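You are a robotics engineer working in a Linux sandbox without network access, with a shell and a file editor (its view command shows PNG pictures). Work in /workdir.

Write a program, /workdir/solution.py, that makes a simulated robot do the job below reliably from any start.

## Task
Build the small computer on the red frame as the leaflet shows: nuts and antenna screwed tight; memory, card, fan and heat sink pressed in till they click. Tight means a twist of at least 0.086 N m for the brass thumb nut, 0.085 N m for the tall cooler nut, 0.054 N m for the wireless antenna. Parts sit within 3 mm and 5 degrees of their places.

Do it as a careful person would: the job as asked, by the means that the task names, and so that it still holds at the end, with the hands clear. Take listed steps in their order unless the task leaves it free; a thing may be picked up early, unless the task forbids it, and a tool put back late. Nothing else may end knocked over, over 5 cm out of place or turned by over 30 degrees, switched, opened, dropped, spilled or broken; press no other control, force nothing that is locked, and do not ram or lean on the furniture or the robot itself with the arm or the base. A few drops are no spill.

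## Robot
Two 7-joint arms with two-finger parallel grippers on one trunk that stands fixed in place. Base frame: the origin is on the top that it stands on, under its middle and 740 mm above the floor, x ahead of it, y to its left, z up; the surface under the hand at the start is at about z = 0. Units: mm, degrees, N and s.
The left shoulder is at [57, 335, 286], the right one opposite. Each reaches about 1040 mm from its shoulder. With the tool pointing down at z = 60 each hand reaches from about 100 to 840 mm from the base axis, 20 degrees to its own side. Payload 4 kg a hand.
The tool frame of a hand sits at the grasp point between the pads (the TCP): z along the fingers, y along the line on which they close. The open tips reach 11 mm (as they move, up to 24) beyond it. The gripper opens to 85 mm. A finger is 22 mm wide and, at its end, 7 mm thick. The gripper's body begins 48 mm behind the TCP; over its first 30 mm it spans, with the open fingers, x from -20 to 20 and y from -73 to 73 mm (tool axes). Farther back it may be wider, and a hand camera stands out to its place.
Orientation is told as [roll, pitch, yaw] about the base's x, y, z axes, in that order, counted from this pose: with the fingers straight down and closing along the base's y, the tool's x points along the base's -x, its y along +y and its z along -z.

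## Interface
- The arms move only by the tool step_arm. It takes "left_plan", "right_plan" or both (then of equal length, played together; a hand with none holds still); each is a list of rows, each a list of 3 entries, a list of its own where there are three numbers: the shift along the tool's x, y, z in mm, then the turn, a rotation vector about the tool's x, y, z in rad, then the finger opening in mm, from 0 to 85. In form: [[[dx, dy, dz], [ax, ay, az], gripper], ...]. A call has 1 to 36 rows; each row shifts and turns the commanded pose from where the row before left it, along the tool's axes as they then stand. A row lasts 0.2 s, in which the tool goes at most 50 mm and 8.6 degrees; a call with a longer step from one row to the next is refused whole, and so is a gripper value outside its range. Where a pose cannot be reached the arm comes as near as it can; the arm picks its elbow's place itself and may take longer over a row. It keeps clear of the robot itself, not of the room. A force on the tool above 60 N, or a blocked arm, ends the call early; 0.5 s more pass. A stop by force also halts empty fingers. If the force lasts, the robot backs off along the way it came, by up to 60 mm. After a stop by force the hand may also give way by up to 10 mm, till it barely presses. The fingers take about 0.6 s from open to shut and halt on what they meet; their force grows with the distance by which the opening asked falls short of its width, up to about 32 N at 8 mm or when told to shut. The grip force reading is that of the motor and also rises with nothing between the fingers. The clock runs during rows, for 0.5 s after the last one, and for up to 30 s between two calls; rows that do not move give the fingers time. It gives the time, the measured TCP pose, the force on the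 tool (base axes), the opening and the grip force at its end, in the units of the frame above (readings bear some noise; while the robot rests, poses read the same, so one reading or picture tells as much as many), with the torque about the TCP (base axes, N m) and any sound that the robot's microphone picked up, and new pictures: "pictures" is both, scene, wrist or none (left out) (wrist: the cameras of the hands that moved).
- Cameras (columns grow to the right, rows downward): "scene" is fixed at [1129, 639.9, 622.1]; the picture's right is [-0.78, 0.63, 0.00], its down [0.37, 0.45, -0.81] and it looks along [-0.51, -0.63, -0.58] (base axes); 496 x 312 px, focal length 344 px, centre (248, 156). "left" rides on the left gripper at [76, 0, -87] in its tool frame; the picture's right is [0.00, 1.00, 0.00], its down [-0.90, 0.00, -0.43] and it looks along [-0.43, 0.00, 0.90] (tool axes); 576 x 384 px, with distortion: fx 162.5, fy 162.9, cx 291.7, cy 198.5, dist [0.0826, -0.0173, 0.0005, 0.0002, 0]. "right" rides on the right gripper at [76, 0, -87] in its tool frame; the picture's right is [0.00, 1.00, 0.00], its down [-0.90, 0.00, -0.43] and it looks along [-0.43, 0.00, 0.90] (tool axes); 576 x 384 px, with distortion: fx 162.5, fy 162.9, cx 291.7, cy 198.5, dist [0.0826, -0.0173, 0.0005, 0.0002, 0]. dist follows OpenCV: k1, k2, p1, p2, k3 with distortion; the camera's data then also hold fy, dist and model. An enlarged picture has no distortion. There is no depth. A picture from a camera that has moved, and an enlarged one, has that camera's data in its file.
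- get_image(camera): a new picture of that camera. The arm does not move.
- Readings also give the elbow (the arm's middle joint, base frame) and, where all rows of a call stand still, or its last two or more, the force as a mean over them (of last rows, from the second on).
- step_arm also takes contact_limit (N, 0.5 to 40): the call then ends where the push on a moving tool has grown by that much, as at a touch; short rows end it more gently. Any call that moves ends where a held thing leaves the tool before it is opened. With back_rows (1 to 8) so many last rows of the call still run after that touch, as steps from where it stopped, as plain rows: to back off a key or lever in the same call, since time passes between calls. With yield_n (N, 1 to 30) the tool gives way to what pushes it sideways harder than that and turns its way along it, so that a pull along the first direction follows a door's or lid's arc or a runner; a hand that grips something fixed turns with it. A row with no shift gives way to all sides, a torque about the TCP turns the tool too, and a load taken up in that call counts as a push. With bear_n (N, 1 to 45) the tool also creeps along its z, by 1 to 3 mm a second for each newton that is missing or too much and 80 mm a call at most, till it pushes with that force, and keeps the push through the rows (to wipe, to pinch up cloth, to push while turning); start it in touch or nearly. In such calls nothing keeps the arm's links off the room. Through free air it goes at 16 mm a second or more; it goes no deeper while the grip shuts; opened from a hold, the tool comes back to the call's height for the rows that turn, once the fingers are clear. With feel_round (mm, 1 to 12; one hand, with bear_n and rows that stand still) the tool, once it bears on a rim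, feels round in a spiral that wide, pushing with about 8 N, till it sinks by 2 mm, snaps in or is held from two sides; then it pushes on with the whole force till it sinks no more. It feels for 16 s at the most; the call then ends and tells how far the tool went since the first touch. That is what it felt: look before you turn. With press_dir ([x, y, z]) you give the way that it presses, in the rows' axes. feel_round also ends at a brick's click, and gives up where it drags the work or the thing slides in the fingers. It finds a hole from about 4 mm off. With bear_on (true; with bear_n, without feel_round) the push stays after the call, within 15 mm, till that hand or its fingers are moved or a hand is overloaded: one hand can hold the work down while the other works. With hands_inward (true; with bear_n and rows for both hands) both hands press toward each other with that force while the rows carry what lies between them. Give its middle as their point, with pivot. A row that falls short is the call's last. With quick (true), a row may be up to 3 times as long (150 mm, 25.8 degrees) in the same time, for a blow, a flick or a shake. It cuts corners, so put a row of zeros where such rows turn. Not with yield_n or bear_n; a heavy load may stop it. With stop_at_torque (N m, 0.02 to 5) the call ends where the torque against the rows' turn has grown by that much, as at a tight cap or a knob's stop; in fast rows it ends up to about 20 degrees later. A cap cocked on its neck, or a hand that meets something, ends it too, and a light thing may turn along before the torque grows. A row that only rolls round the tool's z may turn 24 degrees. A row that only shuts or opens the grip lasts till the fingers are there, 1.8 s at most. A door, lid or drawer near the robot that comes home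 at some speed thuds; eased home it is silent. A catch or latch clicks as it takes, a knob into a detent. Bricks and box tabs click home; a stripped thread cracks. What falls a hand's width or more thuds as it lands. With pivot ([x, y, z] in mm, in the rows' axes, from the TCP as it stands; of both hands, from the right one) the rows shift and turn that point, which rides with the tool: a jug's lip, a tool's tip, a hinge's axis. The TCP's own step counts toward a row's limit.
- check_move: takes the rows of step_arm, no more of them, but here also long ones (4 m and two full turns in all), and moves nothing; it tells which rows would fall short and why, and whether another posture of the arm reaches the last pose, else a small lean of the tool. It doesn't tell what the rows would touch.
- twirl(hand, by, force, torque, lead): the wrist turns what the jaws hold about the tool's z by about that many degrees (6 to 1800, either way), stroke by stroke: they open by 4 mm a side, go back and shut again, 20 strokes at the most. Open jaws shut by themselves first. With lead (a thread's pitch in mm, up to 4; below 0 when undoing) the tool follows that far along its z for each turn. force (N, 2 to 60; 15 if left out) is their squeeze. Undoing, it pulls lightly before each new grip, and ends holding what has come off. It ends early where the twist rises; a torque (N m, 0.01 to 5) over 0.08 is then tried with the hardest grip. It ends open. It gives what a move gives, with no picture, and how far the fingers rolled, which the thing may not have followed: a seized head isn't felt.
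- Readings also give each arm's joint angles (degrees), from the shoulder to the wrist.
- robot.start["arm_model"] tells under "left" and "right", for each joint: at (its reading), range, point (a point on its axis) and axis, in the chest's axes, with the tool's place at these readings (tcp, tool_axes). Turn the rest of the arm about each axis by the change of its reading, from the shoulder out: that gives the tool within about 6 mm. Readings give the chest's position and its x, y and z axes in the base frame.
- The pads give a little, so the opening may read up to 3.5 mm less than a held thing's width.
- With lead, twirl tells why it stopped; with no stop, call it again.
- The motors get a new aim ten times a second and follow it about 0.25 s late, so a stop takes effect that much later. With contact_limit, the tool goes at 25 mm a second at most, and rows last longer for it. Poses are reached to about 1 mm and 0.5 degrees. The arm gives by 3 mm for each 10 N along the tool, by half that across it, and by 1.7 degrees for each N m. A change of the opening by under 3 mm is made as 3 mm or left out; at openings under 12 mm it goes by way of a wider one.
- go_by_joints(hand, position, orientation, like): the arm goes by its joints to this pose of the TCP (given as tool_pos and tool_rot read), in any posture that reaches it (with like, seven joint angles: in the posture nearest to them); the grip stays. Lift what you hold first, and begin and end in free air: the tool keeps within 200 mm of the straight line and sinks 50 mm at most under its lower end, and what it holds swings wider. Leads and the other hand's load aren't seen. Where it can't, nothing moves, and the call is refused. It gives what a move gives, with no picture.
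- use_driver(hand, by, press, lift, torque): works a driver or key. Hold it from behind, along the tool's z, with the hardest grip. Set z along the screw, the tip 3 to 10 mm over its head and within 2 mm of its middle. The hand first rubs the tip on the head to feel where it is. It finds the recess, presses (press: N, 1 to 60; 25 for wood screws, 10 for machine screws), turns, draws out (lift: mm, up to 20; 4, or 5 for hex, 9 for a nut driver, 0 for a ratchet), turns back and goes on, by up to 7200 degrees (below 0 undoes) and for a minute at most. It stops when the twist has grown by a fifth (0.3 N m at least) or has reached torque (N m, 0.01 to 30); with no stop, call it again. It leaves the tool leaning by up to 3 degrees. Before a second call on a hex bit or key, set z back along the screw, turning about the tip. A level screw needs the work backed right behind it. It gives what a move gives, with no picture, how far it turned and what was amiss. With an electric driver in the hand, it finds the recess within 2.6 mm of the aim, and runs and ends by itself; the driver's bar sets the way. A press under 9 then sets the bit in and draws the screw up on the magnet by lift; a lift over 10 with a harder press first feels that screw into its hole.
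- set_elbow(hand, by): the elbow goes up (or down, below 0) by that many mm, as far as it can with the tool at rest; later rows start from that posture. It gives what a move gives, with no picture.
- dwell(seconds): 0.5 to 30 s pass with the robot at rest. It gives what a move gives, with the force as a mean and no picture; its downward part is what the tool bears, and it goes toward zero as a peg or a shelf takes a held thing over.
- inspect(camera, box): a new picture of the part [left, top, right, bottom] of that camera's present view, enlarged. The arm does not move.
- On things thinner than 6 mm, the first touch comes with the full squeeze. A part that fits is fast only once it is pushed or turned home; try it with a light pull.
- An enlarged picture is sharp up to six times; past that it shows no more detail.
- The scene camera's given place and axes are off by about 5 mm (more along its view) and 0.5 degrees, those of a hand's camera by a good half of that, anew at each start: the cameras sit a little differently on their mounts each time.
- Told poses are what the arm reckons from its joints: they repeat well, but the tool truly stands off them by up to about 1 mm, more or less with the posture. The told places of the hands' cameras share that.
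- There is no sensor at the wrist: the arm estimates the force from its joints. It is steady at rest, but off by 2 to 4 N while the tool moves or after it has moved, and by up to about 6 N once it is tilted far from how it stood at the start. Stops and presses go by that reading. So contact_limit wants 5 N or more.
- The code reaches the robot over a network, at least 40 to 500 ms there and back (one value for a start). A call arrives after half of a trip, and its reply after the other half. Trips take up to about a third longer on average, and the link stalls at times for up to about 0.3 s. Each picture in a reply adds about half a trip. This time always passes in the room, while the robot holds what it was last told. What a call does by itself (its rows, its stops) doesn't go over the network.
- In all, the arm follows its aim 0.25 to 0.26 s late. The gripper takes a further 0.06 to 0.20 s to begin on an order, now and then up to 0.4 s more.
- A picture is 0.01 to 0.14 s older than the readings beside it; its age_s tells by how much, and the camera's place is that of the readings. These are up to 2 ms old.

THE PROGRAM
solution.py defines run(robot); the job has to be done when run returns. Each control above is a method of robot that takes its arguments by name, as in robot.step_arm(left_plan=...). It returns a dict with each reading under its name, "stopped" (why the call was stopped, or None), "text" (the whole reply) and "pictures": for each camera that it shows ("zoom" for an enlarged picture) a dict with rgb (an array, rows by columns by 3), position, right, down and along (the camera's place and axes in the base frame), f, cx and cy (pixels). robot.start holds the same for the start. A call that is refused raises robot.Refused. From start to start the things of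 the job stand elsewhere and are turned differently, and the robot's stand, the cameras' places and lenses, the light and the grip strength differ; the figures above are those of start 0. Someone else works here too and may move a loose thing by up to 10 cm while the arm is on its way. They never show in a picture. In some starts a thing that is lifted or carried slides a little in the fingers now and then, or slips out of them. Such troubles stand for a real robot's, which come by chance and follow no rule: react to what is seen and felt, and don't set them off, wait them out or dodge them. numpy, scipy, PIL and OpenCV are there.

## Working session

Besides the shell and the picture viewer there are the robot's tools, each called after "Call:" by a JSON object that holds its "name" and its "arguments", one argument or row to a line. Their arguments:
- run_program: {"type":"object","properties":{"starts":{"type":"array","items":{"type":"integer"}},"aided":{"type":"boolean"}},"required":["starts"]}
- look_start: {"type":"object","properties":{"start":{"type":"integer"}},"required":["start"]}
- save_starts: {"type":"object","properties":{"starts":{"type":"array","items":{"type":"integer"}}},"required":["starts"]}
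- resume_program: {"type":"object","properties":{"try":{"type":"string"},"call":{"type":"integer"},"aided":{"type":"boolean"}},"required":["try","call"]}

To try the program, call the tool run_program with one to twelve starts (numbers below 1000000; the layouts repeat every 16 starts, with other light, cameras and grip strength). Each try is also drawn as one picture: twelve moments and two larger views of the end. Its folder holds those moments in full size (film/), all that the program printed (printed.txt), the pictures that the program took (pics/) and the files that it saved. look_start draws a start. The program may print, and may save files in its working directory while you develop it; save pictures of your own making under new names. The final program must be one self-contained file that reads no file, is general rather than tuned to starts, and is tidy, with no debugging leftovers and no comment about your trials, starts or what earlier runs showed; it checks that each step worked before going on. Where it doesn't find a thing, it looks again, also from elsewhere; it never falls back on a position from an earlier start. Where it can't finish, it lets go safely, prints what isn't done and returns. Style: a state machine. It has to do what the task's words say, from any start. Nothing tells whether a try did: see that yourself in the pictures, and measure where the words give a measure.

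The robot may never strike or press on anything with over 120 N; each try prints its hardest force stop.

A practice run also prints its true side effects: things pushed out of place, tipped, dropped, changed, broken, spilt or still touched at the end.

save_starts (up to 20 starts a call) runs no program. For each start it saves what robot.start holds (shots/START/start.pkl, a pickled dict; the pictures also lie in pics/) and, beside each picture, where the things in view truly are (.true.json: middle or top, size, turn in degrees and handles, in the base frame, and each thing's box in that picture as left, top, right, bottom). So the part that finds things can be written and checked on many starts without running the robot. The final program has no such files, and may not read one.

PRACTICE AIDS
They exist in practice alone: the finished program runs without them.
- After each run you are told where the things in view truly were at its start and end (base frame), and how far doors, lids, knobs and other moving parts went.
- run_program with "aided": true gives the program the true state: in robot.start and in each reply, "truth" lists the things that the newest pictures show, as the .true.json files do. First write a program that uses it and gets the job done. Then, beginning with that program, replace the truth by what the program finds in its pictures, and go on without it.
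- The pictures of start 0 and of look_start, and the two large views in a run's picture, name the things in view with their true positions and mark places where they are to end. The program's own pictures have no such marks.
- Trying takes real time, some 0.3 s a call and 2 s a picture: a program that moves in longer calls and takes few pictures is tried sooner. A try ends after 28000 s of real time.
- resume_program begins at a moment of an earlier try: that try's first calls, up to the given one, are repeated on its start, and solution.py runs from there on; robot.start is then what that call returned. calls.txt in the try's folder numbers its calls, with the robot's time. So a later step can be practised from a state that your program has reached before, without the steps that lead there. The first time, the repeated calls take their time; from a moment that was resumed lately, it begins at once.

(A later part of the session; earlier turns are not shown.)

```bash
cd /workdir && cat src/g_plan.py src/h_find.py
```

```text
# --------------------------------------------------------------------------
# What stands where on the bench, and how a part gets to its seat.
# --------------------------------------------------------------------------

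@dataclass(eq=False)
class Thing:
    shape: Shape
    pose: np.ndarray
    kind: Kind = None
    holder: object = None

    @property
    def middle(self):
        return carry(self.pose, self.shape.middle)

    @property
    def corners(self):
        return carry(self.pose, box_corners(self.shape.bounds))


@dataclass
class Bench:
    frame: Thing = None
    mat: Thing = None
    fixtures: list = field(default_factory=list)
    loose: list = field(default_factory=list)
    mounted: list = field(default_factory=list)

    def things(self, *without):
        return [thing for thing in [self.frame, *self.fixtures, *self.loose, *self.mounted] if thing and thing not in without]

    def hiding(self, *without):
        """The things as the cameras' code takes them."""
        return [(thing.shape, thing.pose) for thing in self.things(*without)]

    def host(self, step):
        return next(thing for thing in [self.frame, *self.mounted] if thing.kind is step.host)

    def seat(self, step):
        host = self.host(step).pose
        return shift(carry(host, step.seat)) @ turn(Z, heading(host[:3, 0]))

    def missing(self, kind):
        return sum(step.kind is kind for step in STEPS) - sum(thing.kind is kind for thing in self.things())

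    @property
    def complete(self):
        return not any(self.missing(kind) for kind in KINDS)

    def relief(self, *without):
        return Relief(self.things(*without) + [self.mat] * bool(self.mat))


class Relief:
    """How high things stand over each square millimetre of the table."""

    CORNER, SIZE = np.array([50, -700]), (1400, 1000)

    def __init__(self, things):
        self.maps = {0: np.zeros(self.SIZE, np.float32)}
        boxes = [carry(thing.pose, box_corners(box)) for thing in things for box in thing.shape.solids]
        for corners in sorted(boxes, key=lambda corners: corners[:, 2].max()):
            outline = cv2.convexHull(((corners[:, :2] - self.CORNER) * 16).round().astype(np.int32))
            cv2.fillConvexPoly(self.maps[0], outline, float(max(corners[:, 2].max(), 0)), shift=4)

    def heights(self, points, radius=0):
        """The greatest height within the radius of each point."""
        radius = round(radius)
        if radius not in self.maps:
            shape = cv2.MORPH_ELLIPSE if radius < 10 else cv2.MORPH_RECT
            self.maps[radius] = cv2.dilate(self.maps[0], cv2.getStructuringElement(shape, (2 * radius + 1,) * 2))
        columns, rows = ((points[..., k] - self.CORNER[k] + 0.5).astype(int).clip(0, self.SIZE[1 - k] - 1) for k in range(2))
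        return self.maps[radius][rows, columns]

    def headroom(self, poses, groups, margin=0.0):
        """For each pose, how far its groups of points stay over all that is within the margin of them."""
        room = np.full(len(poses), np.inf)
        for first in range(0, len(poses), 1000):
            part = slice(first, first + 1000)
            for points, radius in groups:
                placed = carry(poses[part], points)
                over = placed[..., 2] - self.heights(placed, radius + margin)
                room[part] = np.minimum(room[part], over.min(1) - (radius - 1.2) / 2)
        return room

    def passes(self, arm, poses):
        """Whether the upper arm and the forearm stay clear."""
        elbow, wrist = arm.limbs(poses)
        points = np.array([a + share * (b - a) for a, b in ((arm.shoulder, elbow), (elbow, wrist)) for share in (0.35, 0.55, 0.75, 1)])
        return (points[..., 2] - self.heights(points, 40)).min(0) > 50


@dataclass
class Leg:
    """Where a held part goes next: to its seat, to a rest on the bench, or into the other hand."""
    end: str
    pose: np.ndarray
    grip: Grips = None


class Planner:
    """Weighs the ways of getting one part to its seat: in one go, by way of the bench, or from hand to hand."""

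    DETOUR = 4.0
    MEETING = np.array([520.0, 0.0, 220.0])

    def __init__(self, bench, arms, part, step):
        self.bench, self.arms, self.part, self.step = bench, arms, part, step
        self.kind, self.grips = part.kind, part.kind.grips
        self.relief = bench.relief(part)
        self.memo = {}

    def strain(self, arm, poses, grips, lift, most_lean=65.0, most_slant=38.0):
        """The cost of each grip at each pose of the part; infinite where the arm can't reach or the hand has no room."""
        leans = np.degrees(np.arccos(np.clip(-poses[:, 2, :3] @ grips.poses[:, :3, 2].T, -1, 1)))
        slants = np.degrees(np.arcsin(np.abs(poses[:, 2, :3] @ grips.poses[:, :3, 1].T).clip(0, 1)))
        table = np.full(leans.shape, np.inf)
        for width in np.unique(grips.widths):
            tips = carry(grips.poses, [(x, 0, tip_reach(width)) for x in (-11, 11)])
            lowest = (tips @ poses[:, 2, :3].T).min(1).T + poses[:, 2, 3, None]
            floor = self.relief.heights(poses[:, :3, 3], 0).clip(0, MAT_TOP)[:, None] - MAT_TOP * (slants > 2)
            rows, columns = np.nonzero((leans <= most_lean) & (slants <= most_slant) & (grips.widths == width) & (lowest > floor - MAT_TOP))
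            tools = poses[rows] @ grips.poses[columns]
            costs = arm.effort(tools, lift) + (leans[rows, columns] / 25) ** 2 + (slants[rows, columns] / 15) ** 2
            able = np.isfinite(costs)
            hand = hand_skin(slack(width), width)
            able[able] = self.relief.passes(arm, tools[able])
            for group in hand[::-1]:
                able[able] = self.relief.headroom(tools[able], [group]) > 0.2
            costs[able] += np.clip((1.5 - self.relief.headroom(tools[able], hand, 2)) / 1.5, 0, 1.3)
            table[rows[able], columns[able]] = costs[able]
        return table

    # -- the three ends of a leg

    def to_seat(self, arm, grips):
        seats = self.kind.twins(raised(self.bench.seat(self.step), self.step.rest * bool(self.step.thread)))
        most_lean = 16.0 if self.step.thread else 36.0
        table = self.strain(arm, seats, grips, self.step.mouth + 6, most_lean)
        if self.step.thread or self.step.press_at:
            # A push or a twist has to pass through the middle of the part.
            centre = np.array(self.step.press_at or (0, 0, 0))
            table += np.linalg.norm((carry(grips.poses, (0, 0, 20)) - centre)[:, :2], axis=1) / 12
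        return table, seats

    @cached_property
    def rests(self):
        """Poses in which the part could be put down, each with its twins, at a few open and level places."""
        shape, mat = self.kind.shape, self.bench.mat
        spots = carry(mat.pose, [(x, y, 0) for x in range(-245, 150, 15) for y in range(-410, 420, 15)])
        reach = np.linalg.norm(np.ptp(shape.bounds, axis=0)[:2]) / 2 + 6
        levels = self.relief.heights(spots)
        around = spots[:, None] + circle(reach, 0, 16)
        level = (levels <= MAT_TOP) & (self.relief.heights(spots, 0.75 * reach) == levels) & (self.relief.heights(around) == levels[:, None]).all(1)
        crowding = sum(np.clip(self.relief.heights(spots[:, None] + circle(radius, 0, 24), 8) - 0.4 * radius, 0, 25).mean(1)
                       for radius in (25, 45, 70, 100, 140))
        distance = np.min([np.linalg.norm((spots - arm.shoulder)[:, :2], axis=1) for arm in self.arms], 0)
        merit = np.where(level, -crowding - np.abs(distance - 540) / 40 - np.linalg.norm(spots - self.part.middle, axis=1) / 100
                         - 2 * (levels < MAT_TOP), -np.inf)
        poses = []
        for _ in range(5):
            best = merit.argmax()
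            for stance in self.kind.rests * int(np.isfinite(merit[best])):
                whole = 360 / (self.kind.turns or 360) if stance is UPRIGHT else 360
                for yaw in np.arange(0, whole, 30):
                    pose = turn(Z, yaw) @ stance
                    poses.append(self.kind.twins(shape.rested(shift(spots[best] - carry(pose, shape.middle)) @ pose, levels[best]), 12))
            merit[np.linalg.norm(spots - spots[best], axis=1) < 110] = -np.inf
        return np.array(poses).reshape(-1, self.kind.turns or 12, 4, 4)

    def to_rests(self, arm, grips):
        if grips is self.grips and (arm, 'rests') in self.memo:
            return self.memo[arm, 'rests']
        table = self.strain(arm, self.rests.reshape(-1, 4, 4), grips, 15, most_slant=8).reshape(*self.rests.shape[:2], len(grips))
        if grips is self.grips:
            self.memo[arm, 'rests'] = table
        return table

    def meetings(self, giver, given, taken):
        """For each pair of grips, the cost of passing the part on and the pose in which it is passed."""
        taker = self.other(giver)
        first, second = np.broadcast_arrays(given.poses[:, None], taken.poses[None])
        apart_axis = unit(second[..., :3, 2] - first[..., :3, 2] + 1e-6) * giver.side
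        ahead = first[..., :3, 2] + second[..., :3, 2] + 1e-3 * first[..., :3, 0]
        ahead = unit(ahead - dot(ahead, apart_axis)[..., None] * apart_axis)
        upright = np.tile(np.eye(4), (*ahead.shape[:2], 1, 1))
        upright[..., :3, :3] = np.stack([np.cross(apart_axis, -ahead), apart_axis, -ahead], -2)
        upright[..., :3, 3] = -(upright[..., :3, :3] @ (first + second)[..., :3, 3:])[..., 0] / 2
        poses = np.array([shift(self.MEETING) @ turn(Y, -pitch) @ upright for pitch in (0, 20, 40, 60, 80)])
        costs = giver.effort(poses @ first) + taker.effort(poses @ second)
        costs[:, angle_between(first[..., :3, 2], second[..., :3, 2]) < 75] = np.inf
        poses, costs = np.take_along_axis(poses, costs.argmin(0)[None, ..., None, None], 0)[0], costs.min(0)
        for row, (pose, width) in enumerate(zip(given.poses, given.widths)):
            for other in np.unique(taken.widths):
                chosen = np.flatnonzero(np.isfinite(costs[row]) & (taken.widths == other))
                points = np.vstack([skin(boxes, 11) for boxes in finger_solids(slack(other), other)] + [skin(PALM, 16), skin(CUFF, 32)])
                points, boxes = carry(inverse(pose) @ taken.poses[chosen], points), hand_solids(slack(width, 12))
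                costs[row, chosen] += np.where(within(points, boxes, 6), np.inf, 1.5 * within(points, boxes, 14))
        return costs, poses

    def other(self, arm):
        return self.arms[1 - self.arms.index(arm)]

    # -- whole ways

    def holding(self, arm, legs):
        """The cost of getting to the seat in so many legs from each of the part's grips."""
        if (arm, legs) not in self.memo:
            self.memo[arm, legs] = self.grips.costs + self.onward(arm, self.grips, legs)[0]
        return self.memo[arm, legs]

    def onward(self, arm, grips, legs):
        """The same for any grips, and a function that gives the next leg for one of them."""
        table, seats = self.to_seat(arm, grips)
        options = [(table, lambda row: Leg('seat', seats[row]))]
        if legs > 1 and len(self.rests):
            again = np.min([(self.to_rests(hand, self.grips) + self.holding(hand, legs - 1)).min((1, 2)) for hand in self.arms], 0)
            rested = (self.to_rests(arm, grips) + again[:, None, None] + self.DETOUR).reshape(-1, len(grips))
            options.append((rested, lambda row: Leg('rest', self.rests.reshape(-1, 4, 4)[row])))
        if legs > 1 and self.kind.shape.radius > 22:
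            value = self.holding(self.other(arm), legs - 1)
            takers, givers = self.shortlist(value), np.arange(len(grips))
            if grips is self.grips:
                givers = self.shortlist(np.minimum(self.from_here(arm)[0].min(0), self.to_rests(arm, grips).min((0, 1), initial=np.inf)) + grips.costs)
            passed = np.full((len(takers), len(grips)), np.inf)
            if len(takers) and len(givers):
                costs, poses = self.meetings(arm, grips[givers], self.grips[takers])
                passed[:, givers] = (costs + value[takers] + self.DETOUR).T
                options.append((passed, lambda row: Leg('pass', poses[0, row], self.grips[takers[row]])))

        def first_leg():
            table, leg = min(options, key=lambda option: option[0].min())
            return leg(table[:, 0].argmin())

        return np.min([table.min(0) for table, _ in options], 0), first_leg

    def shortlist(self, costs, count=40):
        """The cheapest grips that are unlike each other."""
        poses, kept = self.grips.poses, []
        free = np.isfinite(costs)
        for best in np.argsort(costs):
            if free[best] and len(kept) < count:
                kept.append(best)
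                free &= (np.linalg.norm(poses[:, :3, 3] - poses[best, :3, 3], axis=1) > 9) | ((poses * poses[best])[:, :3, :3].sum((1, 2)) < 2.96)
        return np.array(kept, int)

    def from_here(self, arm):
        if (arm, 'here') not in self.memo:
            twins = self.kind.twins(self.part.pose)
            self.memo[arm, 'here'] = self.strain(arm, twins, self.grips, 16), twins
        return self.memo[arm, 'here']

    def pick(self, preferred):
        """The arm that is to pick the part up, the twin of the part's pose that its grip refers to, and that grip."""
        for legs in (1, 2, 3, 4):
            tables = [self.from_here(arm)[0] + self.holding(arm, legs) + 0.7 * (arm is not preferred) for arm in self.arms]
            best = int(np.argmin([table.min() for table in tables]))
            if tables[best].min() < self.DETOUR * (legs + 1) + 2 * (legs - 1) or (legs == 4 and np.isfinite(tables[best].min())):
                twin, grip = np.unravel_index(tables[best].argmin(), tables[best].shape)
                return self.arms[best], self.from_here(self.arms[best])[1][twin], self.grips[grip]
            if not any(np.isfinite(self.from_here(arm)[0]).any() for arm in self.arms):
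                break
        raise Trouble('there is no way to take it to its place')

    def next_leg(self, arm, grip):
        for legs in (1, 2, 3, 4):
            costs, first_leg = self.onward(arm, grip, legs)
            if costs[0] < self.DETOUR * (legs + 1) + 2 * (legs - 1) or (legs == 4 and np.isfinite(costs[0])):
                return first_leg()
        raise Trouble('it cannot be put anywhere as it is held')


# --------------------------------------------------------------------------
# Finding the frame, the mat and the leaflet, and where the hands' cameras truly sit.
# --------------------------------------------------------------------------

def likeliest(likeness, poses, sigma, blur):
    """The best pose that can be reached from the best of these, and its score."""
    poses = np.array(poses)
    poses = distinct(poses, likeness(poses, blur, stride=2), likeness.shape, 2 * blur, 2, 2)
    poses, scores = climb(likeness, poses, np.array(sigma, float), np.geomspace(blur, 1.5, 7))
    return poses[0], scores[0]


def scattered(pose, shape, xs, ys, yaws, zs=(0,)):
    """The pose, shifted by all of these and turned about the shape's middle."""
    steps = np.array(list(itertools.product(xs, ys, zs, (0,), (0,), yaws)), float)
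    return list(jolted(np.tile(pose, (len(steps), 1, 1)), steps, shape.middle))


def spot_frame(views):
    """The frame's rough pose from wide pictures, or None."""
    poses, near = [], range(-45, 46, 15)
    for view in views:
        _, _, stats, middles = cv2.connectedComponentsWithStats((tint_map(view.hsv, 'red') > 128).astype(np.uint8))
        for point, pixels in zip(view.on_level(middles[1:], PLATE_TOP), stats[1:, cv2.CC_STAT_AREA]):
            if 12000 < pixels / view.scale(point) ** 2 < 90000:
                poses += scattered(shift((point - FRAME.middle) * (1, 1, 0)), FRAME, near, near, range(0, 360, 10))
    if not poses:
        return None
    pose, score = likeliest(Likeness(FRAME, views), poses, (10, 10, 0, 0, 0, 4), 10)
    return pose if score > 0.3 else None


def calibrate(frame, views, pad_view):
    """Fits a camera's mounting to the frame, seen from several sides, and to the finger pads.

    Returns the mounting's error, the frame's pose and the share of supported edges.
    """
    near = range(-20, 21, 10)
    frame = likeliest(Likeness(FRAME, views[:1]), scattered(frame, FRAME, near, near, (-4, 0, 4, 176, 180, 184), near), (5, 5, 5, 0, 0, 2), 6)[0]
    frame = fit(FRAME, frame, views[:1], (9, 9, 9, 0.5, 0.5, 3), reaches=(6, 5, 4, 3, 2, 1.5))[0]
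    closer = frame[2, 3] / -views[0].told[2, 2]
    frame = shift(closer * views[0].told[:3, 2]) @ frame
    frame = shift(*frame[:2, 3], 0) @ turn(Z, heading(frame[:3, 0]))
    error, support = shift(0, 0, closer), 0.0
    for pad_views, height, reaches in (((), 0.1, (7, 6, 5, 4, 3, 2, 1.5, 1)), ((pad_view,), 1.0, (1.5, 1.2, 1, 0.7, 0.5, 0.4))):
        sightings = [Sighting(FRAME, view, lambda x, view=view: (nudged(frame, x[6:]), view.told @ nudged(error, x)))
                     for view in views]
        sightings += [Sighting(pads_shape(view.opening), view, lambda x, view=view: (view.tool, view.told @ nudged(error, x)),
                               fingers=False) for view in pad_views]
        x, support = adjust(sightings, (3, 3, 3, 0.4, 0.4, 0.4, 5, 5, height, 0.1, 0.1, 1), reaches)
        error, frame = nudged(error, x), nudged(frame, x[6:])
    return error, frame, support


def find_mat(frame, views):
    """The pose of the mat that the frame stands on, and its score."""
    points = np.vstack([view.on_level(8 * np.argwhere(tint_map(view.hsv, 'mat')[::8, ::8] > 230)[:, ::-1], MAT_TOP) for view in views])
    points = carry(inverse(frame), points)
    middle = np.percentile(points[(np.abs(points - FRAME.middle)[:, :2] < (110, 700)).all(1), 1], (1, 99)).mean()
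    poses = scattered(frame @ shift(0, middle, 0), MAT, range(-64, 65, 8), range(-64, 65, 8), range(-12, 13, 3))
    pose, score = likeliest(Likeness(MAT, views, ground='wood'), poses, (8, 8, 0, 0, 0, 1.5), 8)
    return fit(MAT, pose, views, (3, 3, 0.1, 0.02, 0.02, 1), reaches=(5, 3, 2))[0], score


def find_leaflet(mat, views):
    """The pose of the leaflet, which stands between the mat and the robot, and its score."""
    poses = scattered(shift(mat[:3, 3]), LEAFLET_MARGIN, range(-400, -159, 12), range(-360, 361, 24), range(-20, 21, 5))
    return likeliest(Likeness(LEAFLET_MARGIN, views, ground='wood'), poses, (8, 20, 0, 0, 0, 3), 8)
```

```bash
cd /workdir && cat src/i_scout.py; cat dev_head.py build.sh mock.py
```

```text
# --------------------------------------------------------------------------
# Moving over the bench, and keeping what is known of it true.
# --------------------------------------------------------------------------

class Crew:
    """Both arms. One works at a time, while the other waits at its side."""

    CLEARANCE = 18.0    # over what is known to stand there
    BLIND = 140.0       # height of the TCP while something may stand where it isn't known

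    def __init__(self, robot, bench):
        self.bench = bench
        self.arms = Arm(robot, 'left'), Arm(robot, 'right')

    def other(self, arm):
        return self.arms[1 - self.arms.index(arm)]

    def nearest(self, point):
        return min(self.arms, key=lambda arm: np.linalg.norm(point - arm.shoulder))

    @staticmethod
    def outline(arm, opening):
        """Points on the hand and on what it holds."""
        groups = hand_skin(float(round(max(opening, arm.opening))), float(round(min(opening, arm.opening))))
        if arm.load:
            groups += ((carry(inverse(arm.grasp.poses[0]), skin([arm.load.shape.bounds], 12)), 6.0),)
        return groups

    def clear_over(self, arm, pose):
        """The pose, raised as far as the open hand needs."""
        room = self.bench.relief().headroom(pose[None], self.outline(arm, 85), 6)[0]
        height = max(pose[2, 3] + max(self.CLEARANCE - room, 0), 0 if self.bench.complete else self.BLIND)
        return arm.within_reach(at_height(pose, height))

    def cross(self, arm, goal, opening=None):
        """Rises as far as is needed, crosses, and comes straight down on the goal."""
        opening = arm.asked if opening is None else opening
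        relief, groups = self.bench.relief(arm.load), self.outline(arm, arm.opening if arm.load else opening)
        for height in np.arange(90 if self.bench.complete else self.BLIND, 480, 20):
            start, end = (arm.within_reach(at_height(pose, height)) if pose[2, 3] < height else pose for pose in (arm.aim, goal))
            path = arm.sweep(start, end)
            if relief.headroom(np.array([start, *path]), groups, 22).min() > self.CLEARANCE:
                break
        arm.go(start, opening, *path, goal, rest=1)

    def park(self, arm):
        if apart(arm.pose, arm.rest_pose)[0] > 30:
            self.cross(arm, arm.rest_pose)

    def travel(self, arm, goal, opening=None):
        self.park(self.other(arm))
        self.cross(arm, goal, opening)


class Scout:
    """Finds things with the hands' cameras."""

    FAINT, FOUND, SURE = 0.3, 0.42, 0.6

    def __init__(self, robot, crew, bench):
        self.robot, self.crew, self.bench = robot, crew, bench
        self.rounds = 0

    # -- the bench as a whole

    def find_frame(self):
        pictures = self.robot.start['pictures']
        frame = spot_frame([View(pictures['scene'])] + [View(pictures[arm.name]) for arm in self.crew.arms])
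        for arm, y in itertools.product(self.crew.arms, (250, 0)):
            if frame is None:
                self.crew.travel(arm, arm.within_reach(arm.posed((600, y * arm.side, 330), -Z, 0)), 85)
                frame = spot_frame([arm.look([30, 0, 546, 344])])
        if frame is None:
            raise Trouble('the red frame is nowhere to be seen')
        self.bench.frame = Thing(FRAME, frame)

    def calibrate(self, arm):
        frame, views = self.bench.frame, []
        way = (frame.middle - arm.shoulder) * (1, 1, 0)
        middle = (frame.middle - unit(way) * max(np.linalg.norm(way) - 640, 0)) * (1, 1, 0)
        for roll, height, aside, back in ((90, 210, 30, 0), (0, 170, 0, 40), (-80, 140, -10, 10), (140, 150, -50, 50)):
            position = middle + aside * arm.side * np.cross(Z, unit(way)) - back * unit(way) + height * Z
            self.crew.travel(arm, arm.within_reach(arm.posed(position, -Z, roll * arm.side), 715), 85)
            views.append(arm.look_at(frame.corners))
        error, pose, support = calibrate(frame.pose, views, arm.look_at(carry(arm.pose, pads_shape(arm.opening).points), 5))
        if support < 0.6:
            raise Trouble(f'the {arm.name} camera does not show the frame as expected')
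        arm.mount_error, frame.pose = error, pose

    def overview(self, arm):
        """Pictures of the arm's side of the bench, from other places each time."""
        views = []
        for station in range(5):
            zigzag, onward = 45 * (-1) ** (station + self.rounds), 30 + 100 * station + 37 * (self.rounds % 3)
            camera = shift(self.bench.frame.middle * (1, 1, 0) + (zigzag - 50, arm.side * onward, 220))
            self.crew.travel(arm, arm.within_reach(camera @ turn(Z, 90 * arm.side) @ DOWNWARD @ shift(-55, 0, 0), 715), 85)
            views += [arm.look(box) for box in ((90, 60, 330, 220), (254, 60, 494, 220))] + [arm.look((70, 0, 514, 296))]
        return views

    def find_fixtures(self, views):
        mat, score = find_mat(self.bench.frame.pose, views)
        if score < self.FOUND:
            raise Trouble('the mat cannot be made out')
        leaflet, score = find_leaflet(mat, views)
        self.bench.mat = Thing(MAT, mat)
        if score > self.FOUND:
            self.bench.fixtures.append(Thing(LEAFLET, leaflet))

    def survey(self, views):
        """Searches the views for all the parts that are missing."""
        bench, margin = self.bench, 110 + 60 * min(self.rounds, 3)
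        region = np.transpose([bench.mat.corners.min(0) - (margin, margin - 80, 0), bench.mat.corners.max(0) + margin - 80])[:2]
        doubtful = []
        for kind in KINDS:
            for pose, score in self.candidates(kind, views, region, anyhow=self.rounds > 0) if bench.missing(kind) else ():
                if bench.missing(kind) and score > self.SURE:
                    self.add(Thing(kind.shape, pose, kind))
                else:
                    doubtful.append(Thing(kind.shape, pose, kind))
        for thing in doubtful:
            taken = any(np.linalg.norm(thing.middle - other.middle) < 12 for other in bench.loose)
            if bench.missing(thing.kind) and not taken and self.match(thing, self.examine(thing)):
                self.add(thing)
        self.rounds += 1

    def add(self, thing):
        self.bench.loose.append(thing)
        if thing.kind.holder and thing.pose[2, 2] > 0.97:
            thing.holder = Thing(thing.kind.holder, thing.pose)
            self.bench.fixtures.append(thing.holder)

    def candidates(self, kind, views, region, anyhow, without=()):
        """The likeliest places of a kind, with their scores: as it stands at the start, or anyhow and on anything."""
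        others = self.bench.hiding(*without)
        searches = [(Likeness(kind.shape, views, others), kind.levels + (MAT_TOP / 2,) * (anyhow and min(kind.levels) > MAT_TOP))]
        if anyhow:
            searches += [(Likeness(kind.shape, views, others, over=level + 10, ground='any'), (level,)) for level in (PLATE_TOP, BOARD_SEAT + 2)]
        stances = kind.stances if anyhow else (UPRIGHT, *(stance for stance in kind.rests if kind.topples and stance is not UPRIGHT))
        results = [sweep_views(likeness, stances, region if k == 0 else self.footprint(region), levels, kind.turns or 360)
                   for k, (likeness, levels) in enumerate(searches)]
        poses, scores = (np.concatenate(column) for column in zip(*results))
        found = []
        for best in np.argsort(-scores)[:(scores > self.FAINT).sum()]:
            middle = carry(poses[best], kind.shape.middle)
            if all(np.linalg.norm(middle - carry(pose, kind.shape.middle)) > max(kind.shape.radius / 2, 14) for pose, _ in found):
                found.append((poses[best], scores[best]))
        return found[:4]

    def footprint(self, region):
        """The part of the region that the frame covers."""
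        corners = self.bench.frame.corners[:, :2]
        return np.clip(np.transpose([corners.min(0), corners.max(0)]), region[:, :1], region[:, 1:])

    # -- single things

    def examine(self, thing, reach=25.0):
        """Two pictures of a thing and of what is within reach of it, from sides that show it well."""
        arm, rolls = self.crew.nearest(thing.middle), np.arange(-120, 121, 40)
        height = thing.corners[:, 2].max() + 35 + 0.6 * (thing.shape.radius + reach)
        poses = [arm.within_reach(arm.posed((*thing.middle[:2], height), -Z, roll) @ shift(-10, 0, 0)) for roll in rolls]
        points = thing.middle + 0.8 * (thing.corners - thing.middle)
        hidden = np.array([np.any([piercing(pose, shape.solids, points, carry(tool, arm.told_mount[:3, 3]))
                                   for shape, pose in self.bench.hiding(thing, thing.holder)], 0).mean() for tool in poses])
        views = []
        for _ in range(2):
            best = np.argmin(hidden + np.abs(rolls - arm.roll) / 1000)
            hidden[np.abs(rolls - rolls[best]) < 70] += 1
            self.crew.travel(arm, self.crew.clear_over(arm, poses[best]), 85)
            views.append(arm.look_at(thing.corners, reach))
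        return views

    def likeness(self, thing, views):
        foot = thing.shape.heights(thing.pose)[0]
        return Likeness(thing.shape, views, self.bench.hiding(thing, thing.holder), 30, foot + 4, 'ground' if foot < 10 else 'any')

    def match(self, thing, views, flips=True):
        """Brings a thing's pose up to date, if the views show it close to where it was; tells whether they do."""
        shape, likeness = thing.shape, self.likeness(thing, views)
        ways = [turn(Z, yaw) @ over for over in (UPRIGHT, UPSIDE_DOWN) for yaw in range(0, 360 // (thing.kind.turns or 360), 90)]
        starts = np.array([thing.pose @ shift(shape.middle) @ way @ shift(-shape.middle) for way in ways[:None if flips else 1]])
        spin = np.degrees(2.5 / shape.radius)
        poses, scores = climb(likeness, starts, np.array([3, 3, 2, spin, spin, 1.5 * spin]), np.geomspace(2.5, 0.5, 7),
                              lambda trials: 0.06 * (1 - trials[:, 2, 2]))
        if likeness(poses[:1], 0.7)[0] < self.FOUND:
            return False
        others = self.bench.hiding(thing, thing.holder)
        pose = fit(shape, poses[0], views, (1, 1, 1, spin / 2, spin / 2, spin / 2), others, (1.4, 1.0, 0.7, 0.5))[0]
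        if apart(pose, laid_level(pose))[1] < 2.5 + 0.5 * spin:
            pose = fit(shape, laid_level(pose), views, (1, 1, 1, 0.05, 0.05, spin / 2), others, (1.4, 1.0, 0.7, 0.5, 0.4))[0]
        thing.pose = pose
        return True

    def locate(self, thing):
        """Looks at a loose thing closely, and round about if it is gone; tells whether it was found."""
        if self.match(thing, self.examine(thing)):
            return True
        region = thing.middle[:2, None] + (-125, 125)
        for pose, _ in self.candidates(thing.kind, self.examine(thing, 125), region, True, (thing, thing.holder))[:2]:
            thing.pose = pose
            if self.match(thing, self.examine(thing)):
                return True
        return False


# ======== development harness ========
import os, pickle, sys, time, traceback
np.set_printoptions(precision=1, suppress=True, linewidth=200)
TRUE_NAMES={MOTHERBOARD:'mother',SUPPLY:'power',CARD:'card',DRIVE:'drive',MEMORY:'memory',COOLER:'cooler block',FAN:'fan',PROCESSOR:'processor',HEAT_SINK:'sink',THUMB_NUT:'thumb',TALL_NUT:'tall',ANTENNA:'antenna'}
class Watchdog(BaseException): pass
class Watched:
    """Counts calls and real time; logs; keeps the newest truth."""
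    def __init__(s,robot,calls,minutes):
        s.r,s.left,s.end=robot,calls,time.time()+60*minutes; s.start,s.Refused=robot.start,robot.Refused; s.truth=[]; s.n=0; s.t=0
        s.log=open('log.txt','w'); s.seen={}
    def say(s,*a): print(*a,file=s.log,flush=True)
    def __getattr__(s,name):
        def call(**k):
            s.n+=1
            if s.n>s.left or time.time()>s.end: raise Watchdog()
            try: r=getattr(s.r,name)(**k)
            except s.Refused as e: s.say('#%d'%s.n,name,'REFUSED',e); raise
            s.t=r.get('time',s.t); t=r.get('truth')
            if t is not None and r.get('pictures'):
                s.truth=t if isinstance(t,list) else t['things']
                for x in s.truth: s.seen[(x['name'],tuple(x['centre']))]=x
            h=k.get('hand') or k.get('camera') or ('left' if 'left_plan' in k else 'right')
            if name!='inspect' and h!='scene':
                extra=' | '.join(l for l in r['text'].split('\n') if not re.match(r'(left|right)_|chest|time|(left|right) joints|truth',l)).split('; the commanded')[0][:230]
                s.say('#%d t%.0f'%(s.n,s.t),name[:5],h[0],len(k.get(h+'_plan',())),{a:b for a,b in k.items() if a in('contact_limit','bear_n','feel_round','torque','by')} or '',r[h+'_tool_pos'],r[h+'_tool_rot'],'F',r[h+'_force'],'w',r[h+'_grip_width'],'J7',r[h+'_joint angles'][6],extra)
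            else: s.say('#%d t%.0f'%(s.n,s.t),name,h,k.get('box'))
            return r
        return call
def frozen(v): return {k:x for k,x in v.__dict__.items() if k not in('smooth','hsv','edges')}
def true_error(w,thing,pose=None):
    pose=thing.pose if pose is None else pose; m=carry(pose,thing.shape.middle)
    ts=[t for t in w.truth if TRUE_NAMES.get(thing.kind,'~') in t['name']]
    if not ts: return 'no truth'
    t=min(ts,key=lambda t:np.linalg.norm(m-t['centre'])); n=thing.kind.turns
    yaw=wrapped((heading(pose[:3,0])-t['yaw']+90)*n)/n if n else 0
    return 'err %s foot %+.1f yaw %+.1f tilt %.0f/%.0f'%((m-t['centre'])[:2],thing.shape.heights(pose)[0]-t['foot_top_z'][0],yaw,angle_between(pose[:3,2],Z),t['tilt'])
def dump_bench(b):
    tag=lambda t:(t.kind.name if t.kind else None,t.shape.bounds,t.pose)
    return dict(frame=b.frame.pose,mat=b.mat.pose,fixtures=[tag(t) for t in b.fixtures],loose=[tag(t) for t in b.loose],mounted=[tag(t) for t in b.mounted])
#!/bin/sh
cd /workdir
if [ -n "$1" ]; then cat src/*.py dev_head.py $1 > solution.py; else cat src/*.py > solution.py; fi
python3 -m py_compile solution.py
"""A kinematic stand-in for the robot, to catch errors before a real try."""
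from ds import *
class Mock:
    class Refused(Exception): pass
    def __init__(s,k):
        s.start=pickle.load(open(f'/workdir/shots/{k%16}/start.pkl','rb')); s.arms={n:Arm(s,n) for n in('left','right')}
        s.pose={n:a.pose for n,a in s.arms.items()}; s.w=dict(left=85,right=85); s.t=0; s.j={n:a.roll for n,a in s.arms.items()}; s.calls=0
    def reply(s):
        r=dict(time=s.t,text='',stopped=None,pictures={}); s.calls+=1
        for n,T in s.pose.items():
            r[n+'_tool_pos']=T[:3,3].tolist(); r[n+'_tool_rot']=Rotation.from_matrix(T[:3,:3]@DOWNWARD[:3,:3]).as_euler('xyz',degrees=True).tolist()
            r[n+'_grip_width']=s.w[n]; r[n+'_force']=[0,0,0]; r[n+'_joint angles']=[0]*6+[s.j[n]*s.arms[n].side]
        return r
    def step_arm(s,**k):
        for n in s.pose:
            rows=k.get(n+'_plan')
            if rows is None: continue
            assert 1<=len(rows)<=36
            for d,a,g in rows:
                assert np.linalg.norm(d)<=50 and 0<=g<=85 and (np.degrees(np.linalg.norm(a))<=8.6 or (abs(a[0])+abs(a[1])==0 and np.degrees(abs(a[2]))<=24)),(d,a,g)
                s.pose[n]=s.pose[n]@shift(d)@turn(np.degrees(a)); s.w[n]=g; s.t+=.2
                st,tw,be,ro=s.arms[n].posture(s.pose[n]); s.j[n]+=wrapped(ro-s.j[n])
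                if st>735 or st<250 or abs(s.j[n])>170 or be<12 or be>120: print('  LIMIT',n,s.pose[n][:3,3].round(),np.round([st,tw,be,s.j[n]]))
        s.t+=.8; return s.reply()
    def go_by_joints(s,hand,position,orientation,like):
        T=shift(position); T[:3,:3]=Rotation.from_euler('xyz',orientation,degrees=True).as_matrix()@DOWNWARD[:3,:3]; s.pose[hand]=T; s.j[hand]=s.arms[hand].posture(T)[3]; return s.reply()
    def inspect(s,camera,box):
        assert 0<=box[0]<box[2]<=576 and 0<=box[1]<box[3]<=384,box
        c=s.pose[camera]@s.arms[camera].told_mount; r=s.reply()
        r['pictures']['zoom']=dict(rgb=np.zeros((384,576,3),np.uint8),f=300,cx=288,cy=192,position=c[:3,3],down=c[:3,1],along=c[:3,2]); return r
```

View /workdir/start0/pics/000_scene.png

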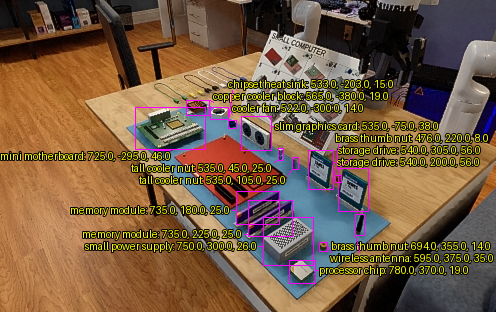

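```bash
cd /workdir && cat ds.py ds2.py sets.py t6.py t9.py t7.py t8.py x5.py; ls; ls runs
```

```text
import glob,pickle,json,time,sys
for f in sorted(glob.glob('/workdir/src/*.py')): exec(compile(open(f).read(),f,'exec'))
from PIL import Image
np.set_printoptions(precision=2,suppress=True,linewidth=170)
def revive(d,mount=None):
    v=View.__new__(View); v.__dict__.update({k:x for k,x in d.items() if x is not None or k=='tool'})
    if mount is not None: v.pose=v.told@mount
    v.eye=v.pose[:3,3]
    return v
SETS={int(f.split('start')[1].split('/')[0]):f for f in sorted(glob.glob('/workdir/runs/*/C.pkl'))}
def load(s): return pickle.load(open(SETS[s],'rb'))
def truth(s):
    out={}
    for f in glob.glob(f'/workdir/shots/{s%16}/pics/*.true.json'):
        for t in json.load(open(f))['things']: out[(t['name'],tuple(t['centre']))]=t
    out.update(load(s)['truth']); return list(out.values())
def overlay(view,items,sc=2,fingers=True,col=(255,0,255)):
    im=cv2.resize(view.rgb,None,fx=sc,fy=sc,interpolation=cv2.INTER_CUBIC)
    for sh,T in items:
        _,px,_=visible_edges(sh,T,view,(),fingers)
        for u,v in (px+.5)*sc-.5: cv2.circle(im,(int(u*16),int(v*16)),12,col,-1,cv2.LINE_AA,4)
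    return im
def sheet(ims,cols,out='/workdir/v/a.png'):
    h=max(i.shape[0] for i in ims);w=max(i.shape[1] for i in ims);W=np.zeros((h*((len(ims)+cols-1)//cols),w*cols,3),np.uint8)
    for k,i in enumerate(ims): W[h*(k//cols):h*(k//cols)+i.shape[0],w*(k%cols):w*(k%cols)+i.shape[1]]=i
    Image.fromarray(W).save(out)
def G(T): return gap(np.eye(4),T)
def joint_measure(build,par,free,groups,sigT,reaches=(1.5,1.2,1,.8,.6,.5,.4,.4),fingers=True,sigp=1.5,quiet=False):
    """groups: list of (T,[views]) or (T,[views],others); shared shape parameters"""
    par=dict(par); Ts=[g[0] for g in groups]; n=len(free); N=n+6*len(groups)
    sig=np.array([sigp]*n+list(sigT)*len(groups),float); acc=np.zeros(N)
    for reach in reaches:
        sh=build(par); alt=[build({**par,k:par[k]+1e-3}) for k in free]; J=[];M=[];W=[];L=[]
        for gi,g in enumerate(groups):
            T=Ts[gi]
            for v in g[1]:
                eye=carry(inverse(T),v.eye); P,Tn=sh.edges(eye); pl=carry(T,P)
                keep=v.sees(pl,g[2] if len(g)>2 else (),fingers)&~piercing(T,sh.solids,pl,v.eye)
                if keep.sum()<4: continue
                px=v.project(pl[keep]); al=unit(v.project(carry(T,P[keep]+.1*Tn[keep]))-px); nn=al[:,::-1]*(1,-1)
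                lim=max(1.5,reach*v.scale(pl[keep].mean(0))); m,w=match_edges(v,px,nn,lim)
                j=np.zeros((keep.sum(),N))
                for a in range(6): j[:,n+6*gi+a]=((v.project(carry(nudged(T,np.eye(6)[a]*1e-3),P[keep]))-px)*nn).sum(1)/1e-3
                for a,s in enumerate(alt):
                    Q=s.edges(eye)[0]
                    if len(Q)==len(P): j[:,a]=((v.project(carry(T,Q[keep]))-px)*nn).sum(1)/1e-3
                J.append(j);M.append(m);W.append(w**2);L.append(np.full(len(m),lim))
        J,M,W,L=map(np.concatenate,(J,M,W,L)); st=np.zeros(N); pr=acc.copy(); pr[:n]=0
        for _ in range(6):
            tr=.3*W/(1+((M-J@st)/(.4*L))**2)**2
            st=np.linalg.solve(J.T@(J*tr[:,None])+np.diag(sig**-2),J.T@(tr*M)-pr/sig**2)
        acc+=st
        for k,d in zip(free,st): par[k]+=d
        Ts=[nudged(T,st[n+6*i:n+6*i+6]) for i,T in enumerate(Ts)]
    if not quiet: print('support %.2f'%np.mean((abs(M)<.8*L)&(W>.15)),{k:round(float(par[k]),2) for k in free})
    return par,Ts
from mock import *
import resource,os
def rss(): return round(resource.getrusage(0).ru_maxrss/1e3)
def pic(f):
    d=json.load(open(f[:-4]+'.json')); d['rgb']=np.array(Image.open(f).convert('RGB')); return d
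def zooms(run): return sorted(f for f in glob.glob(f'/workdir/runs/{run}/pics/*_zoom.png'))
FULL=[17,18,19,20,22,24,28,30,31]
def survey_set(s,run='016'):
    """bench with frame, scout, 30 views"""
    m=Mock(s); m.start['pictures']={n:pic(f'/workdir/runs/{run}_start{s}/pics/000_{n}.png') for n in('left','right','scene')}
    b=Bench(); c=Crew(m,b); sc=Scout(m,c,b); fs=zooms(f'{run}_start{s}'); cache=f'/workdir/v/cal{s}.pkl'; views=[]
    cal=pickle.load(open(cache,'rb')) if os.path.exists(cache) else {}
    if not cal: sc.find_frame(); fr=b.frame.pose
    for k,a in enumerate(c.arms):
        if a.name not in cal:
            vs=[a.view_of(pic(f)) for f in fs[20*k:20*k+5]]; cal[a.name]=calibrate(fr,vs[:4],vs[4]); fr=cal[a.name][1]
        a.mount_error=cal[a.name][0]; b.frame=Thing(FRAME,cal[a.name][1]); views+=[a.view_of(pic(f)) for f in fs[20*k+5:20*k+20]]
    pickle.dump(cal,open(cache,'wb')); return b,sc,views
from t6 import NAMES
def shot_truth(s):
    out={}
    for f in glob.glob(f'/workdir/shots/{s%16}/pics/*.true.json'):
        for t in json.load(open(f))['things']: out[(t['name'],tuple(t['centre']))]=t
    return list(out.values())
def terr(tr,kind,pose):
    m=carry(pose,kind.shape.middle); ts=[t for t in tr if NAMES[kind] in t['name']]
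    return min([np.linalg.norm(m-t['centre']) for t in ts] or [-1])
from ds2 import *
from m5 import CAL
def all_truth(s):
    """layout truth, merged from all sources"""
    tr=shot_truth(s)
    for k in (s%16,s%16+16):
        if k in SETS: tr+=list(load(k)['truth'].values())
    out=[]
    for t in tr:
        if not any(u['name']==t['name'] and np.linalg.norm(np.subtract(u['centre'],t['centre']))<20 for u in out): out.append(t)
    return out
def dataset(s):
    """frame pose, views"""
    if s in FULL:
        b,sc,views=survey_set(s); return b.frame.pose,views
    C=load(s); return CAL[s,'left'][1],[revive(d,CAL[s,n][0]) for n in('left','right') for d in C[n]['sv']+C[n]['cal'][:1]+[c[2] for c in C.get('close',[]) if c[0]==n]]
ALL=sorted(SETS)+FULL
def upright_items(s):
    return [(k,shift(*t['centre'][:2],t['foot_top_z'][0])@turn(Z,t['yaw']-90)) for t in all_truth(s) for k in KINDS if NAMES[k] in t['name'] and t['tilt']<2]
from ds import *
class Rb: pass
NAMES={MOTHERBOARD:'mother',SUPPLY:'power',CARD:'card',DRIVE:'drive',MEMORY:'memory',COOLER:'cooler block',FAN:'fan',PROCESSOR:'processor',HEAT_SINK:'sink',THUMB_NUT:'thumb',TALL_NUT:'tall',ANTENNA:'antenna'}
def arms_of(s):
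    r=Rb(); r.start=pickle.load(open(f'shots/{s%16}/start.pkl','rb')); return [Arm(r,'left'),Arm(r,'right')]
if __name__=='__main__':
    for k in KINDS:
        t=time.time(); g=k.grips; print(k.name,len(g),np.unique(g.widths,return_counts=True),'%.1fs'%(time.time()-t))
    for a in arms_of(0): print(a.posture(a.pose),a.roll)
    for s in SETS:
        C=load(s)
        for n,T,j in C.get('log',[])[::9]:
            a=arms_of(s)[n=='right']; print(np.round(a.posture(T)),j[4:],a.side)
        if C.get('log'): break
from sets import *
mode=sys.argv[1]; feats=[]
for s in [int(a) for a in sys.argv[2:]]:
    tr=all_truth(s); t1=time.process_time()
    if s in FULL:
        b,sc,views=survey_set(s); sc.find_fixtures(views[2::3]); vs=views[2::3] if mode=='w' else [v for k,v in enumerate(views) if k%3<2]; del views
    else:
        m=Mock(s); b=Bench(); sc=Scout(m,Crew(m,b),b); b.frame=Thing(FRAME,CAL[s,'left'][1]); C=load(s); vs=[revive(d,CAL[s,n][0]) for n in('left','right') for d in C[n]['sv']]; sc.find_fixtures(vs)
    line=['%s'%gap(b.frame.pose,b.mat.pose)[:2].round()]
    region=np.transpose([b.mat.corners.min(0) - (110, 30, 0), b.mat.corners.max(0) + 30])[:2]
    for kind in KINDS:
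        r=sc.candidates(kind,vs,region,False); n=b.missing(kind); txt=kind.name[:3]+kind.name[-1]; L=Likeness(kind.shape,vs,b.hiding())
        for k,(p,c) in enumerate(r):
            e=terr(tr,kind,p); L(p[None],.7); feats.append((s,kind.name,e,c,*L.terms[0]))
            if e<9 or (e<0 and k<n): sc.add(Thing(kind.shape,p,kind))
            if k<n: txt+=' %.2f/%.0f%s'%(c,e,'!!' if e>9 else '')
            elif k==n or e<9: txt+=' (%.2f%s)'%(c,'!' if 0<=e<9 else '')
        line.append(txt+(' MISSING' if b.missing(kind) else ''))
    print(s,'%.0fs'%(time.process_time()-t1),'|'.join(line),flush=True)
pickle.dump(feats,open(f'v/feat{mode}{s}.pkl','wb'))
from m5 import *
for s in [int(a) for a in sys.argv[1:]] or sorted(SETS):
    C=load(s); t0=time.time(); st=pickle.load(open(f'shots/{s}/start.pkl','rb')) if s<16 else None
    line=''
    if st:
        from t6 import arms_of
        f=spot_frame([View(st['pictures']['scene'])]+[a.view_of(st['pictures'][a.name]) for a in arms_of(s)])
        line+=str(gap(CAL[s,'left'][1],f)[[0,1,5]].round())+' %.1fs '%(time.time()-t0)
    else: f=C['frame']
    for n in('left','right'):
        e,fr,sup=calibrate(f,[revive(d) for d in C[n]['cal']],revive(C[n]['pads'])); line+=' %.2f %.2f/%.2f'%(sup,*apart(e,CAL[s,n][0]))
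    vs=[revive(d,CAL[s,n][0]) for n in('left','right') for d in C[n]['sv']+C[n]['cal'][:1]]
    t0=time.time(); m,sc=find_mat(fr,vs); l,sl=find_leaflet(m,vs)
    print(s,line,'mat',gap(fr,m)[[0,1,5]].round(1),'%.2f'%sc,'leaf',gap(fr,l)[[0,1,5]].round(),'%.2f'%sl,'%.1fs'%(time.time()-t0),vs[0].rgb.shape,flush=True)
    if len(sys.argv)==2: sheet([overlay(v,[(MAT,m),(LEAFLET_MARGIN,l)],1) for v in vs],3)
from mock import *
for s in (0,12):
    m=Mock(s); b=Bench(); c=Crew(m,b); sc=Scout(m,c,b)
    for a in c.arms: a.unwind()
    sc.find_frame()
    for a in c.arms:
        try: sc.calibrate(a)
        except Trouble as e: print(e)
        sc.overview(a)
    print(m.t,m.calls)
    C=load(s); vs=[revive(d,CAL[s,n][0]) for n in('left','right') for d in C[n]['sv']] if 'CAL' in dir() else None
    from m5 import CAL
    vs=[revive(d,CAL[s,n][0]) for n in('left','right') for d in C[n]['sv']]; b.frame.pose=CAL[s,'left'][1]
    t0=time.time(); sc.find_fixtures(vs); sc.survey(vs); print([(t.kind.name,t.middle.round()) for t in b.loose],time.time()-t0)
    t0=time.time(); print(sc.locate(b.loose[-1]),time.time()-t0,m.t)

def run(robot):
    w=Watched(robot,400,22); out={'sv':[],'close':[]}; print(os.getcwd(),sys.argv)
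    try:
        bench=Bench(); crew=Crew(w,bench); scout=Scout(w,crew,bench)
        for a in crew.arms: a.unwind()
        scout.find_frame(); views=[]
        for a in crew.arms: scout.calibrate(a); views+=scout.overview(a)
        out['sv']=[frozen(v) for v in views]; out['truth']=list(w.seen.values()); out['err']={a.name:a.mount_error for a in crew.arms}
        t0=time.process_time(); scout.find_fixtures(views[2::3])
        cand=scout.candidates
        def logged(kind,*a,**k):
            r=cand(kind,*a,**k); w.truth=out['truth']; w.say(kind.name,[('%.2f'%c,true_error(w,Thing(kind.shape,p,kind))) for p,c in r]); return r
        scout.candidates=logged
        scout.survey([v for k,v in enumerate(views) if k%3<2]); print('cpu %.0f t %.0f missing'%(time.process_time()-t0,w.t),[k.name for k in KINDS if bench.missing(k)])
        out['bench0']=dump_bench(bench)
        for t in sorted(bench.loose,key=lambda t:t.middle[1]):
            before=t.pose; vs=scout.examine(t); ok=scout.match(t,vs); out['close'].append((t.kind.name,before,[frozen(v) for v in vs],list(w.truth)))
            w.say('CLOSE',t.kind.name,ok,'%.2f'%scout.likeness(t,vs)(t.pose[None],0.7)[0],true_error(w,t))
        out['bench']=dump_bench(bench)
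    except (Exception,Watchdog): traceback.print_exc(limit=-2)
    pickle.dump(out,open('D.pkl','wb'))
__pycache__
ba.py
build.sh
cal4.pkl
calres.pkl
calres2.pkl
dev.py
dev_head.py
ds.py
ds2.py
h1.py
h2.py
lib0.py
m1.pkl
m1.py
m2.pkl
m2.py
m3.pkl
m3.py
m4.py
m5.py
m6.py
m7.py
m8.py
meas.py
mock.py
mont.py
pics
runs
sets.py
shots
solution.py
src
src_old
start0
t1.py
t10.py
t11.py
t12.py
t2.py
t3.py
t4.py
t5.py
t6.py
t7.py
t8.py
t9.py
t_close.py
t_collect.py
v
x1.py
x2.py
x3.py
x4.py
x5.py
002_start0
003_start0
004_start0
005_start0
006_start0
007_start0
008_start4
009_start0
009_start12
010_start1
010_start10
010_start11
010_start13
010_start14
010_start15
010_start2
010_start3
010_start4
010_start5
010_start6
010_start8
011_start15
011_start16
011_start4
011_start5
012_start4
013_start7
014_start0
014_start10
014_start7
014_start9
015_start0
015_start4
015_start9
016_start17
016_start18
016_start19
016_start20
016_start21
016_start22
016_start24
016_start27
016_start28
016_start29
016_start30
016_start31
```

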